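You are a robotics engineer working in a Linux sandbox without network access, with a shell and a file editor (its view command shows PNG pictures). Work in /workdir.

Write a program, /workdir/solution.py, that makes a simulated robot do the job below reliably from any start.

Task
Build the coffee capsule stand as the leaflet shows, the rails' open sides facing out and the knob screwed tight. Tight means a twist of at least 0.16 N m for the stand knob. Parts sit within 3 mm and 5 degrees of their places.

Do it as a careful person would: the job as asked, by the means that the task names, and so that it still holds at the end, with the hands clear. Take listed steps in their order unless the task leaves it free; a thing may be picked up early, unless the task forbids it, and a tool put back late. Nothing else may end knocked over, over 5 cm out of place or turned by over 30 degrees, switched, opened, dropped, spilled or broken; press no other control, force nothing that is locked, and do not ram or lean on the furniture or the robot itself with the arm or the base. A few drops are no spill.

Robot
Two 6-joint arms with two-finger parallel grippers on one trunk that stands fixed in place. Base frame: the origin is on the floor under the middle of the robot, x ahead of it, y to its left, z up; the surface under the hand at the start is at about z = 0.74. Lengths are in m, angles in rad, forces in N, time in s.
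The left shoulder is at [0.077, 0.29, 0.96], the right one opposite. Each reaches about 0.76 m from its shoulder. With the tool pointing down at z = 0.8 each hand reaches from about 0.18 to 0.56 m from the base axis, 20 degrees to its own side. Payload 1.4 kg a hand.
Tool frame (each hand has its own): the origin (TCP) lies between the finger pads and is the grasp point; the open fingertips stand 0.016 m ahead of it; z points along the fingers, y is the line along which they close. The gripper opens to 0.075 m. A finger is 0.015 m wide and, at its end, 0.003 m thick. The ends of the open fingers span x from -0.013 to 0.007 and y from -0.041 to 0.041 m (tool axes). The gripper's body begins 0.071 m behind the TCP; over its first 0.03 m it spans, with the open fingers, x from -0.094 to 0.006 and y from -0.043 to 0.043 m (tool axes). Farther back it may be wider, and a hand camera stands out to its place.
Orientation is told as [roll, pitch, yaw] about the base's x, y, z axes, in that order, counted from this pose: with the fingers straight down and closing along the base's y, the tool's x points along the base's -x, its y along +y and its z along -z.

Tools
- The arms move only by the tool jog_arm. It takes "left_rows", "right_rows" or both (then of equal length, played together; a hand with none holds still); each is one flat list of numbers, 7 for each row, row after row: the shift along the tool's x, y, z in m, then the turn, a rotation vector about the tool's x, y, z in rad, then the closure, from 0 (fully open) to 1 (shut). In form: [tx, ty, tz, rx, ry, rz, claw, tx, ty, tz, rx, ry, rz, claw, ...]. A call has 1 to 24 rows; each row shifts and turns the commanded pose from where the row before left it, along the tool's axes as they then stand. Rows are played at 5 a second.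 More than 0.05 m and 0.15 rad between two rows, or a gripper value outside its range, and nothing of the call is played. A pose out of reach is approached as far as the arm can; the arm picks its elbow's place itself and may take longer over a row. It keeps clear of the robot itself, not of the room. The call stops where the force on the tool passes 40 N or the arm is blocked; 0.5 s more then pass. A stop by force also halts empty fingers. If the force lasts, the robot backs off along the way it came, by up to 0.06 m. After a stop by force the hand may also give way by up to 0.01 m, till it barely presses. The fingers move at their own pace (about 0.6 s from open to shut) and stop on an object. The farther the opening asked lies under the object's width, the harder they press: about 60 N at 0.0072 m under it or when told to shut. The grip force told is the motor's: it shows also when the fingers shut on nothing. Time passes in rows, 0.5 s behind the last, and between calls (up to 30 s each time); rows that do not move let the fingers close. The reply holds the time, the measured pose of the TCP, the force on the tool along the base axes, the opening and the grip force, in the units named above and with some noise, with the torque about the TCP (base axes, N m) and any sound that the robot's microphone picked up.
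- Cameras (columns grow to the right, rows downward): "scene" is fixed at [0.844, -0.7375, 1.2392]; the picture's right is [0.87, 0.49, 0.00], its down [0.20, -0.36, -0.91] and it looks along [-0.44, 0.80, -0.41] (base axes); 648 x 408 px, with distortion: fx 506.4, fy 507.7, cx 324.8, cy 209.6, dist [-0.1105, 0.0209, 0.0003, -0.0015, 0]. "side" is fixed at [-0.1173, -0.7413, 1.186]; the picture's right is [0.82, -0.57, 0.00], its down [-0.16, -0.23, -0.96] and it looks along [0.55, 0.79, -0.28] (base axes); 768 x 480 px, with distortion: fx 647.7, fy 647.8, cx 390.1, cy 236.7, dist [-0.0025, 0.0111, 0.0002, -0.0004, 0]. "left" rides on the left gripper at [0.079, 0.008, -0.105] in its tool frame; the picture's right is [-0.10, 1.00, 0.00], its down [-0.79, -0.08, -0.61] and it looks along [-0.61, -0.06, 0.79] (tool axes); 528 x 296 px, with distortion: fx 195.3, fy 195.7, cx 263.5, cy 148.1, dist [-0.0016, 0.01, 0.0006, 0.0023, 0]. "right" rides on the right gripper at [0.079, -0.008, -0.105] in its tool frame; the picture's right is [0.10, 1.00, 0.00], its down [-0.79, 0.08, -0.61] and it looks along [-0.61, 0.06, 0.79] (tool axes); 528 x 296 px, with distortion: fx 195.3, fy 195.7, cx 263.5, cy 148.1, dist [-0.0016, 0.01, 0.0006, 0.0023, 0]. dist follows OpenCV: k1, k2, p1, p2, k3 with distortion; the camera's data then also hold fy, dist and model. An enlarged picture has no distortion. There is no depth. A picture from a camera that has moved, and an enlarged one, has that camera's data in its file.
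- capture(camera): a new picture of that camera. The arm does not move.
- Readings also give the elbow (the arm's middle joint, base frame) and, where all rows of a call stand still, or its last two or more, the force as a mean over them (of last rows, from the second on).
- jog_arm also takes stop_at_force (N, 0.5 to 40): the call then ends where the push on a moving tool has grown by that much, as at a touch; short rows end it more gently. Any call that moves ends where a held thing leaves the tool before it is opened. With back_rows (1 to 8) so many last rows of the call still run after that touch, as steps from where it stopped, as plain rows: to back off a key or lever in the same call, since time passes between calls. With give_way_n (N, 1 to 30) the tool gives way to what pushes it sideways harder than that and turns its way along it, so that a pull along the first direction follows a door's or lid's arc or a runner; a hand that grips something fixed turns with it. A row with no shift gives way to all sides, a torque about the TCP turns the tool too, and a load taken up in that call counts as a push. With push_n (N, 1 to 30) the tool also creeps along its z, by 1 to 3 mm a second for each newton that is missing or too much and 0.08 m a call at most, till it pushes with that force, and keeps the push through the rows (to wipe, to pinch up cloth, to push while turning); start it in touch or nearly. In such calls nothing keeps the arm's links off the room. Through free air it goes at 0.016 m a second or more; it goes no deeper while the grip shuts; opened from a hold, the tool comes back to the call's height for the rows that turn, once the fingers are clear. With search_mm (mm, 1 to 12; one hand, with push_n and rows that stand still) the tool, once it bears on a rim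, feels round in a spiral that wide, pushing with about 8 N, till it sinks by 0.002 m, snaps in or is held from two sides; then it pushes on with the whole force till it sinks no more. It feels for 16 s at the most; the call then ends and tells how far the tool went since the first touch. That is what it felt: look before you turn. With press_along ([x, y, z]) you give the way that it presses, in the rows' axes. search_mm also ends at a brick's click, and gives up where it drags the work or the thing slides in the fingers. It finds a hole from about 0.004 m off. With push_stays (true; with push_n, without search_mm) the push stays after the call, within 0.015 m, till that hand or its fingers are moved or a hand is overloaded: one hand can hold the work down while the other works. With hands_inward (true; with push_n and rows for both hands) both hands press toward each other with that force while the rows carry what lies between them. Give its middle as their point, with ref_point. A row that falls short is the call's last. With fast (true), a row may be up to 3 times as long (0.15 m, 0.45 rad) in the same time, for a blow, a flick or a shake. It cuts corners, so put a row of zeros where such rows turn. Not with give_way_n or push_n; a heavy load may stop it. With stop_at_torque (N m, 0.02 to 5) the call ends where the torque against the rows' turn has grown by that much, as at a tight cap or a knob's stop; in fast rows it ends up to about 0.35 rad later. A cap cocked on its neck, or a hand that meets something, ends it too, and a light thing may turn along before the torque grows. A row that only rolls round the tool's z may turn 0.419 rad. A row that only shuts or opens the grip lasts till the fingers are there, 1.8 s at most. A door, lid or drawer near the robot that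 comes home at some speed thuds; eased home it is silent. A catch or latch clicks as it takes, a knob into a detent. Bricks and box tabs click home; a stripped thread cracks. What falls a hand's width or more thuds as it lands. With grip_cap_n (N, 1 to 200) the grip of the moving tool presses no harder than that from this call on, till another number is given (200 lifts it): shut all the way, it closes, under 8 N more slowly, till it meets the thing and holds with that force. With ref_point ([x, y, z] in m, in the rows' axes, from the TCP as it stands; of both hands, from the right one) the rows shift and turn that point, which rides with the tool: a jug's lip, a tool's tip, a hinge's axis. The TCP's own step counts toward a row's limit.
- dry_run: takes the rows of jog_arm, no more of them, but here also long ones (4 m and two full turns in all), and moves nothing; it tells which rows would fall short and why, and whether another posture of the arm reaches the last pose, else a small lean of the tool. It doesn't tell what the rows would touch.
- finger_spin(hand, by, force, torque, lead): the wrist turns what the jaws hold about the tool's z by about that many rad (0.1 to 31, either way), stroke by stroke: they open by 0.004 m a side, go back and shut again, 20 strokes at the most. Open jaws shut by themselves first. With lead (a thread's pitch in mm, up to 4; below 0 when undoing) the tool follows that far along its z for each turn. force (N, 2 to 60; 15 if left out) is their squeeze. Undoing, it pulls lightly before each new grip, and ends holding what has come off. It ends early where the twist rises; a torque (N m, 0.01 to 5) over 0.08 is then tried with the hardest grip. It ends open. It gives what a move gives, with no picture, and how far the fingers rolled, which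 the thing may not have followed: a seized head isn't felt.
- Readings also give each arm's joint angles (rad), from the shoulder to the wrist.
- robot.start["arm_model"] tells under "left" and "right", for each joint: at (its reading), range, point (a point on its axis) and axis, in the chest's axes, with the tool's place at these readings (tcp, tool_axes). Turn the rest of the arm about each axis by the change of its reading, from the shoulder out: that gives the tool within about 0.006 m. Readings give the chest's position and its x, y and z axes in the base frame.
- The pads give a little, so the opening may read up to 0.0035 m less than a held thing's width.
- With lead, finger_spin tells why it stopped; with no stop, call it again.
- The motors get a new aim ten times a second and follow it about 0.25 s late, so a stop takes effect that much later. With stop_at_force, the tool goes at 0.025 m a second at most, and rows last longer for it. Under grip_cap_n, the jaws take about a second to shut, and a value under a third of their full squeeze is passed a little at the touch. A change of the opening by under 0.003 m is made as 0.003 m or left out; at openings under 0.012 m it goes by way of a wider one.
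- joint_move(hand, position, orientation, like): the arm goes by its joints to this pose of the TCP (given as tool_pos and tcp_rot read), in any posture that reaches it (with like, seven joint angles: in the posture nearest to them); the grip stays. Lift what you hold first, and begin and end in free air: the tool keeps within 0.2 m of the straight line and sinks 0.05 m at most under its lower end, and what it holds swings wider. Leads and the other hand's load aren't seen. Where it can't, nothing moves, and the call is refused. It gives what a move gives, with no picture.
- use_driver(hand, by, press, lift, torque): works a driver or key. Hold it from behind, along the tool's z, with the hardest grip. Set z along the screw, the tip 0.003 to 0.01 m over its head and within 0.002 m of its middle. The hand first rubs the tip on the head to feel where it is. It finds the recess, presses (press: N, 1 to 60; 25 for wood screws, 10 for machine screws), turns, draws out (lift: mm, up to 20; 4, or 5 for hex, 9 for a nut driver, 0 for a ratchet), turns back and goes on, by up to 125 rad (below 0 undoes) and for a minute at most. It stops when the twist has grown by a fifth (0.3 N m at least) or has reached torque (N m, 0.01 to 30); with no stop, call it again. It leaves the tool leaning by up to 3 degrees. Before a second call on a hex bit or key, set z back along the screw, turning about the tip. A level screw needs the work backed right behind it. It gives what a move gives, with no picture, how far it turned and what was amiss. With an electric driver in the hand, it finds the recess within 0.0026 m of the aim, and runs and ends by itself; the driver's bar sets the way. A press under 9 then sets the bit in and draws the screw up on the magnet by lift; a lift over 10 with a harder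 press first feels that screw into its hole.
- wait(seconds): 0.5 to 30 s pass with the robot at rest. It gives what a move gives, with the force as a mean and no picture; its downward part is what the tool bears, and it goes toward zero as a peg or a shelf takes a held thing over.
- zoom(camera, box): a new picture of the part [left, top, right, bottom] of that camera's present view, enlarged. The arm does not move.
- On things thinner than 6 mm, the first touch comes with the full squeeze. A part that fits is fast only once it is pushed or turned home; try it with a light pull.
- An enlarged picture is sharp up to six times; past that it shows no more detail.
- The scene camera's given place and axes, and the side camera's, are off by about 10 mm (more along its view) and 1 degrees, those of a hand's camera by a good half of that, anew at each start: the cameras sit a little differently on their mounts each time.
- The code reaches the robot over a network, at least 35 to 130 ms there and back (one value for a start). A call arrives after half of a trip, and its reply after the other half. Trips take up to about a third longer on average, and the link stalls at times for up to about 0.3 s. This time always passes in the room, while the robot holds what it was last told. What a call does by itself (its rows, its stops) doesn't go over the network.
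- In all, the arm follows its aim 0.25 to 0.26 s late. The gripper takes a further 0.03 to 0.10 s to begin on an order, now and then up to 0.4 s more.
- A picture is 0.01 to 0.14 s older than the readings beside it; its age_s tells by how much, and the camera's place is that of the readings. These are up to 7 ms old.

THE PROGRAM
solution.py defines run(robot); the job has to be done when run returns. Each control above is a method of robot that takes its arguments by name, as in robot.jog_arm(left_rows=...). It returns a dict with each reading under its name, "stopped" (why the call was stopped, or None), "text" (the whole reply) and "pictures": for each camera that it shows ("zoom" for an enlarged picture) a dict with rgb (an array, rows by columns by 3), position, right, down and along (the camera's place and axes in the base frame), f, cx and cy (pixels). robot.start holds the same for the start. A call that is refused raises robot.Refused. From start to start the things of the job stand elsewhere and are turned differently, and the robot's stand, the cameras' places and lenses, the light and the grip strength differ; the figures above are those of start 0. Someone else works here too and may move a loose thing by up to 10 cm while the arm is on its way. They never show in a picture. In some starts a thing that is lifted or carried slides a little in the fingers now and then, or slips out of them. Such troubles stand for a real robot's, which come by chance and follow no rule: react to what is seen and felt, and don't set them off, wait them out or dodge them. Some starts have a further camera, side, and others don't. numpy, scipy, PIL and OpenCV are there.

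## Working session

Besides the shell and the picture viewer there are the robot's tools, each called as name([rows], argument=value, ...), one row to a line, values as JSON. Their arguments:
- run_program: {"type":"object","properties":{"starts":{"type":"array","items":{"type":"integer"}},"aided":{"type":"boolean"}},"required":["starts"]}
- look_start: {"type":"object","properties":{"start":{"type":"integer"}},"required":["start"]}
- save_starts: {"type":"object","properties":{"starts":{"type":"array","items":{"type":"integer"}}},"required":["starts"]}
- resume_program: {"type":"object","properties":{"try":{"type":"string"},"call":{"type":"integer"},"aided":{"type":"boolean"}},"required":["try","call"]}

Start 0 reads:
time_s: 0.0
left_tool_pos: [0.3075, 0.1329, 1.0093]
left_tcp_rot: [-0.009, -0.005, 0.002]
left_ft_force: [0.5, 0.9, -0.3]
left_torque: [0.01, 0.02, 0.0]
left_grip_width: 0.0749
left_finger_force: 0.1
left_joint angles: [0.518, 0.244, 0.0, 1.431, 1.456, 1.566, 0.52]
left_elbow: [0.1328, 0.258, 1.2161]
right_tool_pos: [0.26, -0.4702, 1.0112]
right_tcp_rot: [-0.009, -0.011, -0.002]
right_ft_force: [0.3, -0.6, 0.0]
right_torque: [-0.02, -0.01, 0.01]
right_grip_width: 0.0749
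right_finger_force: 0.0
right_joint angles: [-0.609, 0.091, 0.0, 1.606, 1.433, 1.573, -0.607]
right_elbow: [0.096, -0.3249, 1.223]
chest position: [0.0, -0.0001, 0.96]
chest axes: [[1.0, 0.0, 0.0], [0.0, 1.0, 0.0], [0.0, 0.0, 1.0]]
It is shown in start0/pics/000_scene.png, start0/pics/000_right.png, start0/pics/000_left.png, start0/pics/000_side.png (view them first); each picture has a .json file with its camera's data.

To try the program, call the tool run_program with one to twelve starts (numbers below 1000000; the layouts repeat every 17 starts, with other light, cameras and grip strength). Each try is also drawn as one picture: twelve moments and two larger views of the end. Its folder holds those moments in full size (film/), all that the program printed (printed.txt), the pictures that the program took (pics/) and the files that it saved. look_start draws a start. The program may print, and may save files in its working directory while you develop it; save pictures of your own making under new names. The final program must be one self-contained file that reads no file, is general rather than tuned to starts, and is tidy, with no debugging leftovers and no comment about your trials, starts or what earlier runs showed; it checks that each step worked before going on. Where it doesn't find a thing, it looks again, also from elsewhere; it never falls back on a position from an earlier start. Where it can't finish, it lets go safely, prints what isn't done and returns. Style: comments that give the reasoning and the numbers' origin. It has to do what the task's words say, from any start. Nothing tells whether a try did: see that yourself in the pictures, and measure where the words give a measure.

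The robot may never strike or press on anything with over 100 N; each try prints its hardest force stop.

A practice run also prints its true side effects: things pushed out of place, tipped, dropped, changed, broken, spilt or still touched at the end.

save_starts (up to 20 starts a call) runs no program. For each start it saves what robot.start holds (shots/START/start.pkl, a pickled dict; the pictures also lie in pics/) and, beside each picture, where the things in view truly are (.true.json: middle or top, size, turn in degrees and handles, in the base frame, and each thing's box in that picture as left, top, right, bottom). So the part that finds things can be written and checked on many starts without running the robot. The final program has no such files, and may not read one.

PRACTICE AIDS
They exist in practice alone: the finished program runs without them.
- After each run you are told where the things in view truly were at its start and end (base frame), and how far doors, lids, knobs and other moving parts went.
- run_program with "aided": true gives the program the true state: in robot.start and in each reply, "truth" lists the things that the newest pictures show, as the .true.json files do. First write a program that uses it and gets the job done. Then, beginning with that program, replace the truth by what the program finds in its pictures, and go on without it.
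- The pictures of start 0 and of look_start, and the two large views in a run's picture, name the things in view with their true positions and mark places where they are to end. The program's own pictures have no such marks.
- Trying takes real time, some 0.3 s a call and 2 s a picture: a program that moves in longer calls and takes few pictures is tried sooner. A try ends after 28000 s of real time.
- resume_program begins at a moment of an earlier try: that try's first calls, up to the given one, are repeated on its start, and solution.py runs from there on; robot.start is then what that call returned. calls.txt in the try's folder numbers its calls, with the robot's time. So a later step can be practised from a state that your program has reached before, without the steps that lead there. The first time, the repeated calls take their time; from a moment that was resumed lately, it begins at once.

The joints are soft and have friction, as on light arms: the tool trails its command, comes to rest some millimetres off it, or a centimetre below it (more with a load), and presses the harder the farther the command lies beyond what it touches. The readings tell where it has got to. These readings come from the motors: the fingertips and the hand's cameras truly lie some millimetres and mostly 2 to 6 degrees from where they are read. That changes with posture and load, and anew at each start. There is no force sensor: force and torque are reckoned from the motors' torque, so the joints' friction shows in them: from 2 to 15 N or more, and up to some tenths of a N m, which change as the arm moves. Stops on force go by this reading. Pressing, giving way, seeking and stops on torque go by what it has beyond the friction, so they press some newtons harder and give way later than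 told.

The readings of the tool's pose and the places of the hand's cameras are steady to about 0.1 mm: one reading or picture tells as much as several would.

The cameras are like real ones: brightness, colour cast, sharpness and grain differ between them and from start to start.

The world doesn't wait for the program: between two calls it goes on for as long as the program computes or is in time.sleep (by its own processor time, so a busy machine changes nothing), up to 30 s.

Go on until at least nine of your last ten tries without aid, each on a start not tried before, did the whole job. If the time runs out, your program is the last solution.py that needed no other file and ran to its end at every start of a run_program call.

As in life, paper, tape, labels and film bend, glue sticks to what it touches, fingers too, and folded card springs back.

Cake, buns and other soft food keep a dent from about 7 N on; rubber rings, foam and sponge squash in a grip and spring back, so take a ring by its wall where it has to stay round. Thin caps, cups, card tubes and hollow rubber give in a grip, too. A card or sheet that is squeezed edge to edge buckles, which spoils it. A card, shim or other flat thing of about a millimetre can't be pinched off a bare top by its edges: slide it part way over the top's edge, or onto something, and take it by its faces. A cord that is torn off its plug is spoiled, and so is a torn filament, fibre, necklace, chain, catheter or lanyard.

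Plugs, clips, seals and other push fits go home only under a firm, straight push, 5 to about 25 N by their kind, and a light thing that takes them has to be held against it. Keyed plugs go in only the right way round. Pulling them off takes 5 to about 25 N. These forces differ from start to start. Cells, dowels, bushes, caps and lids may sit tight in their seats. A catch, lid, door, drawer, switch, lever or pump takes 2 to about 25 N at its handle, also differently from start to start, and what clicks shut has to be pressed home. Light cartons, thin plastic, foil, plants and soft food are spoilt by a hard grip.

```bash
cd /workdir; ls -laR . | head -50; cat start0/pics/*.json; nproc; free -g; python3 -V
```

```text
.:
total 16
drwxr-xr-x  4 agent agent 4096 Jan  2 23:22 .
drwxr-xr-x 22 root  root  4096 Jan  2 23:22 ..
drwxr-xr-x  2 agent agent 4096 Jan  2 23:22 pics
drwxr-xr-x  3 agent agent 4096 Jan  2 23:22 start0

./pics:
total 8
drwxr-xr-x 2 agent agent 4096 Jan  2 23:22 .
drwxr-xr-x 4 agent agent 4096 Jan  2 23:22 ..

./start0:
total 12
drwxr-xr-x 3 agent agent 4096 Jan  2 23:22 .
drwxr-xr-x 4 agent agent 4096 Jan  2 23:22 ..
drwxr-xr-x 2 agent agent 4096 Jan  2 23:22 pics

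./start0/pics:
total 1356
drwxr-xr-x 2 agent agent   4096 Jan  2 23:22 .
drwxr-xr-x 3 agent agent   4096 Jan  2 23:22 ..
-rw-r--r-- 1 agent agent    275 Jan  1  1970 000_left.json
-rw-r--r-- 1 agent agent 221616 Jan  1  1970 000_left.png
-rw-r--r-- 1 agent agent    274 Jan  1  1970 000_right.json
-rw-r--r-- 1 agent agent 254141 Jan  1  1970 000_right.png
-rw-r--r-- 1 agent agent    275 Jan  1  1970 000_scene.json
-rw-r--r-- 1 agent agent 398787 Jan  1  1970 000_scene.png
-rw-r--r-- 1 agent agent    276 Jan  1  1970 000_side.json
-rw-r--r-- 1 agent agent 475768 Jan  1  1970 000_side.png
{"position": [0.2285, 0.1409, 1.1141], "right": [0.096, 0.9954, -0.0078], "down": [0.7844, -0.0708, 0.6162], "along": [0.6128, -0.0653, -0.7875], "f": 195.3, "cx": 263.5, "cy": 148.1, "fy": 195.7, "dist": [-0.0016, 0.01, 0.0006, 0.0023, 0], "model": "radial", "age_s": 0.113}{"position": [0.1801, -0.4779, 1.1155], "right": [-0.0965, 0.9953, -0.009], "down": [0.7814, 0.0812, 0.6188], "along": [0.6166, 0.0527, -0.7855], "f": 195.3, "cx": 263.5, "cy": 148.1, "fy": 195.7, "dist": [-0.0016, 0.01, 0.0006, 0.0023, 0], "model": "radial", "age_s": 0.12}{"position": [0.844, -0.7375, 1.2392], "right": [0.8733, 0.4872, 0.0], "down": [0.199, -0.3567, -0.9128], "along": [-0.4447, 0.7971, -0.4084], "f": 506.4, "cx": 324.8, "cy": 209.6, "fy": 507.7, "dist": [-0.1105, 0.0209, 0.0003, -0.0015, 0], "model": "radial", "age_s": 0.112}{"position": [-0.1173, -0.7413, 1.186], "right": [0.8205, -0.5716, 0.0], "down": [-0.1624, -0.2332, -0.9588], "along": [0.5481, 0.7867, -0.2842], "f": 647.7, "cx": 390.1, "cy": 236.7, "fy": 647.8, "dist": [-0.0025, 0.0111, 0.0002, -0.0004, 0], "model": "radial", "age_s": 0.1}2
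               total        used        free      shared  buff/cache   available
Mem:               3           0           3           0           0           3
Swap:              0           0           0
Python 3.13.15
```

View /workdir/start0/pics/000_scene.png

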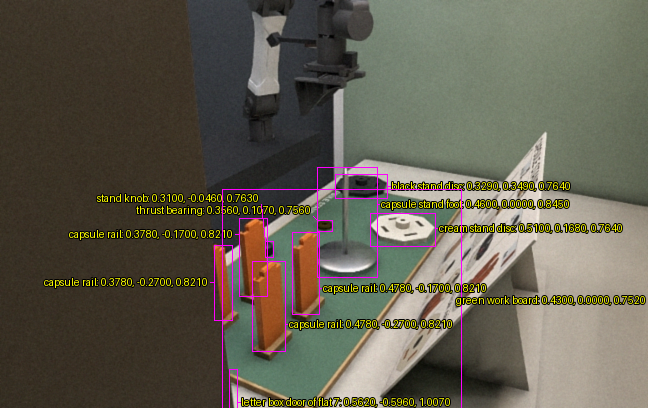

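View /workdir/start0/pics/000_right.png

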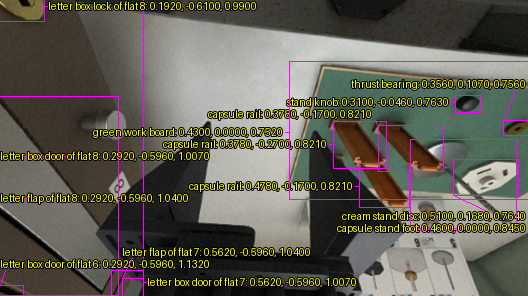

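View /workdir/start0/pics/000_left.png

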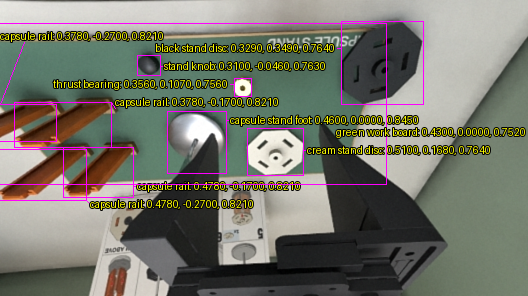

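View /workdir/start0/pics/000_side.png

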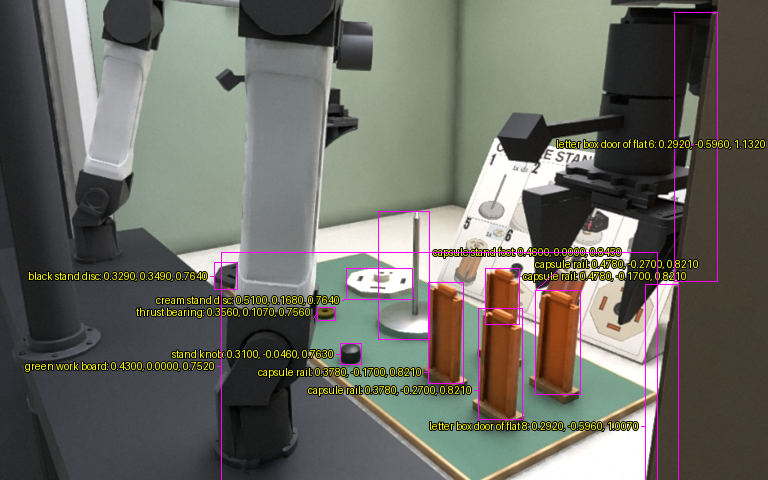

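save_starts(starts=[0,1,2,3,4,5,6,7,8,9,10,11,12,13,14,15,16])

```text
shots/0: start.pkl, pics/000_scene.true.json, pics/000_right.true.json, pics/000_left.true.json, pics/000_side.true.json
shots/1: start.pkl, pics/000_scene.true.json, pics/000_right.true.json, pics/000_left.true.json, pics/000_side.true.json
shots/2: start.pkl, pics/000_scene.true.json, pics/000_right.true.json, pics/000_left.true.json, pics/000_side.true.json
shots/3: start.pkl, pics/000_scene.true.json, pics/000_right.true.json, pics/000_left.true.json, pics/000_side.true.json
shots/4: start.pkl, pics/000_scene.true.json, pics/000_right.true.json, pics/000_left.true.json, pics/000_side.true.json
shots/5: start.pkl, pics/000_scene.true.json, pics/000_right.true.json, pics/000_left.true.json, pics/000_side.true.json
shots/6: start.pkl, pics/000_scene.true.json, pics/000_right.true.json, pics/000_left.true.json, pics/000_side.true.json
shots/7: start.pkl, pics/000_scene.true.json, pics/000_right.true.json, pics/000_left.true.json, pics/000_side.true.json
shots/8: start.pkl, pics/000_scene.true.json, pics/000_right.true.json, pics/000_left.true.json, pics/000_side.true.json
shots/9: start.pkl, pics/000_scene.true.json, pics/000_right.true.json, pics/000_left.true.json, pics/000_side.true.json
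shots/10: start.pkl, pics/000_scene.true.json, pics/000_right.true.json, pics/000_left.true.json, pics/000_side.true.json
shots/11: start.pkl, pics/000_scene.true.json, pics/000_right.true.json, pics/000_left.true.json, pics/000_side.true.json
shots/12: start.pkl, pics/000_scene.true.json, pics/000_right.true.json, pics/000_left.true.json, pics/000_side.true.json
shots/13: start.pkl, pics/000_scene.true.json, pics/000_right.true.json, pics/000_left.true.json, pics/000_side.true.json
shots/14: start.pkl, pics/000_scene.true.json, pics/000_right.true.json, pics/000_left.true.json, pics/000_side.true.json
shots/15: start.pkl, pics/000_scene.true.json, pics/000_right.true.json, pics/000_left.true.json, pics/000_side.true.json
shots/16: start.pkl, pics/000_scene.true.json, pics/000_right.true.json, pics/000_left.true.json, pics/000_side.true.json
```

```bash
cd /workdir; ls shots/0/pics; cat shots/0/pics/000_left.true.json; echo; cat shots/0/pics/000_scene.true.json; python3 -c "
import pickle
d=pickle.load(open('shots/0/start.pkl','rb'))
for k,v in d.items():
    if k!='pictures': print(k,':',v)
for k,v in d['pictures'].items():
    print(k,{a:(b if a!='rgb' else b.shape) for a,b in v.items()})
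"; pip list 2>/dev/null
```

```text
000_left.json
000_left.png
000_left.true.json
000_right.json
000_right.png
000_right.true.json
000_scene.json
000_scene.png
000_scene.true.json
000_side.json
000_side.png
000_side.true.json
{"time_s": 0.0, "things": [{"name": "thrust bearing", "centre": [0.356, 0.107, 0.756], "size": [0.032, 0.032, 0.009], "yaw": -151.0, "tilt": 0, "foot_top_z": [0.752, 0.761], "box": [234, 78, 251, 96]}, {"name": "black stand disc", "centre": [0.329, 0.349, 0.764], "size": [0.124, 0.124, 0.025], "yaw": 13.0, "tilt": 0, "foot_top_z": [0.752, 0.777], "box": [341, 21, 423, 104]}, {"name": "capsule rail", "centre": [0.478, -0.17, 0.821], "size": [0.052, 0.012, 0.135], "yaw": -90.0, "tilt": 0, "foot_top_z": [0.754, 0.889], "box": [63, 147, 133, 197]}, {"name": "capsule rail", "centre": [0.478, -0.27, 0.821], "size": [0.052, 0.012, 0.135], "yaw": -90.0, "tilt": 0, "foot_top_z": [0.754, 0.889], "box": [-3, 149, 86, 200]}, {"name": "capsule rail", "centre": [0.378, -0.17, 0.821], "size": [0.052, 0.012, 0.135], "yaw": -90.0, "tilt": 0, "foot_top_z": [0.754, 0.889], "box": [14, 102, 111, 147]}, {"name": "capsule rail", "centre": [0.378, -0.27, 0.821], "size": [0.052, 0.012, 0.135], "yaw": -90.0, "tilt": 0, "foot_top_z": [0.754, 0.889], "box": [-7, 104, 56, 141]}, {"name": "cream stand disc", "centre": [0.51, 0.168, 0.764], "size": [0.124, 0.124, 0.025], "yaw": 46.0, "tilt": 0, "foot_top_z": [0.752, 0.777], "box": [247, 128, 303, 175]}, {"name": "stand knob", "centre": [0.31, -0.046, 0.763], "size": [0.028, 0.028, 0.022], "yaw": -175.0, "tilt": 0, "foot_top_z": [0.752, 0.774], "box": [137, 55, 160, 75]}, {"name": "letter box door of flat 8", "centre": [0.292, -0.596, 1.007], "handles": [[0.269, -0.577, 0.99]], "moves": "turns", "axis": [0.0, 0.0, -1.0], "pivot":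 [0.425, -0.595, 0.954], "now": 0.0, "shut_open": [0.0, 88.0]}, {"name": "letter flap of flat 8", "centre": [0.292, -0.596, 1.04], "handles": [[0.292, -0.595, 1.034]], "moves": "turns", "axis": [-1.0, 0.0, 0.0], "pivot": [0.425, -0.596, 1.054], "now": -0.0, "shut_open": [0.0, 80.0]}, {"name": "letter box lock of flat 8", "centre": [0.192, -0.61, 0.99], "handles": [[0.194, -0.592, 0.99]], "moves": "turns", "axis": [0.0, -1.0, 0.0], "pivot": [0.194, -0.595, 0.99], "now": 0.0, "shut_open": [0.0, 90.0]}, {"name": "letter box door of flat 6", "centre": [0.292, -0.596, 1.132], "handles": [[0.269, -0.577, 1.115]], "moves": "turns", "axis": [0.0, 0.0, -1.0], "pivot": [0.425, -0.595, 1.079], "now": 0.0, "shut_open": [0.0, 88.0]}, {"name": "capsule stand foot", "centre": [0.46, 0.0, 0.845], "size": [0.12, 0.12, 0.186], "yaw": -90.0, "tilt": 0, "foot_top_z": [0.752, 0.938], "box": [167, 111, 226, 173]}, {"name": "green work board", "centre": [0.43, 0.0, 0.752], "size": [0.7, 0.32, 0.024], "yaw": -90.0, "tilt": 0, "foot_top_z": [0.74, 0.764], "box": [-10, 23, 386, 184]}, {"name": "letter box door of flat 7", "centre": [0.562, -0.596, 1.007], "handles": [[0.539, -0.577, 0.99]], "moves": "turns", "axis": [0.0, 0.0, -1.0], "pivot": [0.695, -0.595, 0.954], "now": 0.0, "shut_open": [0.0, 88.0]}, {"name": "letter flap of flat 7", "centre": [0.562, -0.596, 1.04], "handles": [[0.562, -0.595, 1.034]], "moves": "turns", "axis": [-1.0, 0.0, 0.0], "pivot": [0.695, -0.596, 1.054], "now": -0.0, "shut_open": [0.0, 80.0]}]}
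{"time_s": 0.0, "things": [{"name": "thrust bearing", "centre": [0.356, 0.107, 0.756], "size": [0.032, 0.032, 0.009], "yaw": -151.0, "tilt": 0, "foot_top_z": [0.752, 0.761], "box": [317, 220, 332, 231]}, {"name": "black stand disc", "centre": [0.329, 0.349, 0.764], "size": [0.124, 0.124, 0.025], "yaw": 13.0, "tilt": 0, "foot_top_z": [0.752, 0.777], "box": [335, 174, 387, 198]}, {"name": "capsule rail", "centre": [0.478, -0.17, 0.821], "size": [0.052, 0.012, 0.135], "yaw": -90.0, "tilt": 0, "foot_top_z": [0.754, 0.889], "box": [292, 232, 319, 314]}, {"name": "capsule rail", "centre": [0.478, -0.27, 0.821], "size": [0.052, 0.012, 0.135], "yaw": -90.0, "tilt": 0, "foot_top_z": [0.754, 0.889], "box": [252, 261, 285, 351]}, {"name": "capsule rail", "centre": [0.378, -0.17, 0.821], "size": [0.052, 0.012, 0.135], "yaw": -90.0, "tilt": 0, "foot_top_z": [0.754, 0.889], "box": [239, 218, 267, 296]}, {"name": "capsule rail", "centre": [0.378, -0.27, 0.821], "size": [0.052, 0.012, 0.135], "yaw": -90.0, "tilt": 0, "foot_top_z": [0.754, 0.889], "box": [214, 245, 232, 320]}, {"name": "cream stand disc", "centre": [0.51, 0.168, 0.764], "size": [0.124, 0.124, 0.025], "yaw": 46.0, "tilt": 0, "foot_top_z": [0.752, 0.777], "box": [370, 213, 435, 246]}, {"name": "stand knob", "centre": [0.31, -0.046, 0.763], "size": [0.028, 0.028, 0.022], "yaw": -175.0, "tilt": 0, "foot_top_z": [0.752, 0.774], "box": [265, 241, 273, 257]}, {"name": "letter box door of flat 8", "centre": [0.292, -0.596, 1.007], "handles": [[0.269, -0.577, 0.99]], "moves": "turns", "axis": [0.0, 0.0, -1.0], "pivot": [0.425, -0.595, 0.954], "now": 0.0, "shut_open": [0.0, 88.0]}, {"name": "letter flap of flat 8", "centre": [0.292, -0.596, 1.04], "handles": [[0.292, -0.595, 1.034]], "moves": "turns", "axis": [-1.0, 0.0, 0.0], "pivot":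 [0.425, -0.596, 1.054], "now": -0.0, "shut_open": [0.0, 80.0]}, {"name": "letter box lock of flat 8", "centre": [0.192, -0.61, 0.99], "handles": [[0.194, -0.592, 0.99]], "moves": "turns", "axis": [0.0, -1.0, 0.0], "pivot": [0.194, -0.595, 0.99], "now": 0.0, "shut_open": [0.0, 90.0]}, {"name": "letter box door of flat 6", "centre": [0.292, -0.596, 1.132], "handles": [[0.269, -0.577, 1.115]], "moves": "turns", "axis": [0.0, 0.0, -1.0], "pivot": [0.425, -0.595, 1.079], "now": 0.0, "shut_open": [0.0, 88.0]}, {"name": "capsule stand foot", "centre": [0.46, 0.0, 0.845], "size": [0.12, 0.12, 0.186], "yaw": -90.0, "tilt": 0, "foot_top_z": [0.752, 0.938], "box": [317, 167, 377, 277]}, {"name": "green work board", "centre": [0.43, 0.0, 0.752], "size": [0.7, 0.32, 0.024], "yaw": -90.0, "tilt": 0, "foot_top_z": [0.74, 0.764], "box": [222, 189, 461, 416]}, {"name": "letter box door of flat 7", "centre": [0.562, -0.596, 1.007], "handles": [[0.539, -0.577, 0.99]], "moves": "turns", "axis": [0.0, 0.0, -1.0], "pivot": [0.695, -0.595, 0.954], "now": 0.0, "shut_open": [0.0, 88.0], "box": [229, 369, 237, 430]}, {"name": "letter flap of flat 7", "centre": [0.562, -0.596, 1.04], "handles": [[0.562, -0.595, 1.034]], "moves": "turns", "axis": [-1.0, 0.0, 0.0], "pivot": [0.695, -0.596, 1.054], "now": -0.0, "shut_open": [0.0, 80.0]}]}stopped : None
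text : time_s: 0.0
left_tool_pos: [0.3075, 0.1329, 1.0093]
left_tcp_rot: [-0.009, -0.005, 0.002]
left_ft_force: [0.5, 0.9, -0.3]
left_torque: [0.01, 0.02, 0.0]
left_grip_width: 0.0749
left_finger_force: 0.1
left_joint angles: [0.518, 0.244, 0.0, 1.431, 1.456, 1.566, 0.52]
left_elbow: [0.1328, 0.258, 1.2161]
right_tool_pos: [0.26, -0.4702, 1.0112]
right_tcp_rot: [-0.009, -0.011, -0.002]
right_ft_force: [0.3, -0.6, 0.0]
right_torque: [-0.02, -0.01, 0.01]
right_grip_width: 0.0749
right_finger_force: 0.0
right_joint angles: [-0.609, 0.091, 0.0, 1.606, 1.433, 1.573, -0.607]
right_elbow: [0.096, -0.3249, 1.223]
chest position: [0.0, -0.0001, 0.96]
chest axes: [[1.0, 0.0, 0.0], [0.0, 1.0, 0.0], [0.0, 0.0, 1.0]]
time_s : 0.0
left_tool_pos : [0.3075, 0.1329, 1.0093]
left_tcp_rot : [-0.009, -0.005, 0.002]
left_ft_force : [0.5, 0.9, -0.3]
left_torque : [0.01, 0.02, 0.0]
left_grip_width : 0.0749
left_finger_force : 0.1
left_joint angles : [0.518, 0.244, 0.0, 1.431, 1.456, 1.566, 0.52]
left_elbow : [0.1328, 0.258, 1.2161]
right_tool_pos : [0.26, -0.4702, 1.0112]
right_tcp_rot : [-0.009, -0.011, -0.002]
right_ft_force : [0.3, -0.6, 0.0]
right_torque : [-0.02, -0.01, 0.01]
right_grip_width : 0.0749
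right_finger_force : 0.0
right_joint angles : [-0.609, 0.091, 0.0, 1.606, 1.433, 1.573, -0.607]
right_elbow : [0.096, -0.3249, 1.223]
chest position : [0.0, -0.0001, 0.96]
chest axes : [[1.0, 0.0, 0.0], [0.0, 1.0, 0.0], [0.0, 0.0, 1.0]]
arm_model : {'left': {'at': [0.51819, 0.24522, 0.0, 1.43152, 1.45648, 1.56573, 0.51924], 'range': [[-2.58309, 3.01942], [-1.53589, 2.05949], [0.0, 0.0], [0.03491, 3.05433], [-1.53589, 1.53589], [0.03491, 3.10669], [-2.05949, 2.05949]], 'point': [[0.06, 0.3, -0.0409], [0.0774, 0.2901, 0.0], [0.0774, 0.2901, 0.0], [0.133, 0.2583, 0.2561], [0.3502, 0.1345, 0.2899], [0.3851, 0.1147, 0.2162], [0.3509, 0.1339, 0.1806]], 'axis': [[0.0, 0.0, -1.0], [0.4953, 0.8687, 0.0], [0.0, 0.0, 0.0], [0.4953, 0.8687, 0.0], [0.4953, 0.8687, 0.0], [0.8687, -0.4953, 0.0085], [-0.0048, 0.0086, 1.0]], 'slides': [False, False, False, False, False, False, False], 'tcp': [0.3075, 0.1328, 0.0494], 'tool_axes': [[-1.0, -0.0011, -0.0048], [-0.001, 1.0, -0.0086], [0.0048, -0.0086, -1.0]]}, 'right': {'at': [-0.60825, 0.09093, 0.0, 1.60518, 1.43274, 1.57202, -0.60668], 'range': [[-2.58309, 3.01942], [-1.53589, 2.05949], [0.0, 0.0], [0.03491, 3.05433], [-1.53589, 1.53589], [0.03491, 3.10669], [-2.05949, 2.05949]], 'point': [[0.06, -0.3, -0.0409], [0.0764, -0.3114, 0.0], [0.0764, -0.3114, 0.0], [0.0961, -0.3251, 0.2629], [0.3017, -0.4683, 0.2918], [0.3349, -0.4914, 0.2183], [0.3028, -0.4691, 0.1825]], 'axis': [[0.0, 0.0, 1.0], [0.5714, 0.8206, 0.0], [0.0, 0.0, 0.0], [0.5714, 0.8206, 0.0], [0.5714, 0.8206, 0.0], [-0.8206, 0.5714, -0.0128], [0.0098, -0.0083, -0.9999]], 'slides': [False, False, False, False, False, False, False], 'tcp': [0.2601, -0.4702, 0.0511], 'tool_axes': [[-1.0, 0.0015, -0.0098], [0.0016, 1.0, -0.0082], [0.0098, -0.0083, -0.9999]]}}
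scene {'position': array([ 0.844 , -0.7375,  1.2392]), 'right': array([0.8733, 0.4872, 0.    ]), 'down': array([ 0.199 , -0.3567, -0.9128]), 'along': array([-0.4447,  0.7971, -0.4084]), 'f': 506.4, 'cx': 324.8, 'cy': 209.6, 'fy': 507.7, 'dist': array([-0.1105,  0.0209,  0.0003, -0.0015,  0.    ]), 'model': 'radial', 'age_s': 0.112, 'rgb': (408, 648, 3)}
right {'position': array([ 0.1801, -0.4779,  1.1155]), 'right': array([-0.0965,  0.9953, -0.009 ]), 'down': array([0.7814, 0.0812, 0.6188]), 'along': array([ 0.6166,  0.0527, -0.7855]), 'f': 195.3, 'cx': 263.5, 'cy': 148.1, 'fy': 195.7, 'dist': array([-0.0016,  0.01  ,  0.0006,  0.0023,  0.    ]), 'model': 'radial', 'age_s': 0.12, 'rgb': (296, 528, 3)}
left {'position': array([0.2285, 0.1409, 1.1141]), 'right': array([ 0.096 ,  0.9954, -0.0078]), 'down': array([ 0.7844, -0.0708,  0.6162]), 'along': array([ 0.6128, -0.0653, -0.7875]), 'f': 195.3, 'cx': 263.5, 'cy': 148.1, 'fy': 195.7, 'dist': array([-0.0016,  0.01  ,  0.0006,  0.0023,  0.    ]), 'model': 'radial', 'age_s': 0.113, 'rgb': (296, 528, 3)}
side {'position': array([-0.1173, -0.7413,  1.186 ]), 'right': array([ 0.8205, -0.5716,  0.    ]), 'down': array([-0.1624, -0.2332, -0.9588]), 'along': array([ 0.5481,  0.7867, -0.2842]), 'f': 647.7, 'cx': 390.1, 'cy': 236.7, 'fy': 647.8, 'dist': array([-0.0025,  0.0111,  0.0002, -0.0004,  0.    ]), 'model': 'radial', 'age_s': 0.1, 'rgb': (480, 768, 3)}
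```

```bash
cd /workdir; mkdir -p v; python3 -c "
from PIL import Image
for cam,(w,h),n in [('scene',(648,408),3),('side',(768,480),3),('left',(528,296),3),('right',(528,296),3)]:
  for part,rng in enumerate([range(0,9),range(9,17)]):
    M=Image.new('RGB',(w*n,h*3))
    for j,i in enumerate(rng):
        M.paste(Image.open(f'shots/{i}/pics/000_{cam}.png'),((j%n)*w,(j//n)*h))
    M.save(f'v/m_{cam}{part}.png')
"
```

```text
(no output)
```

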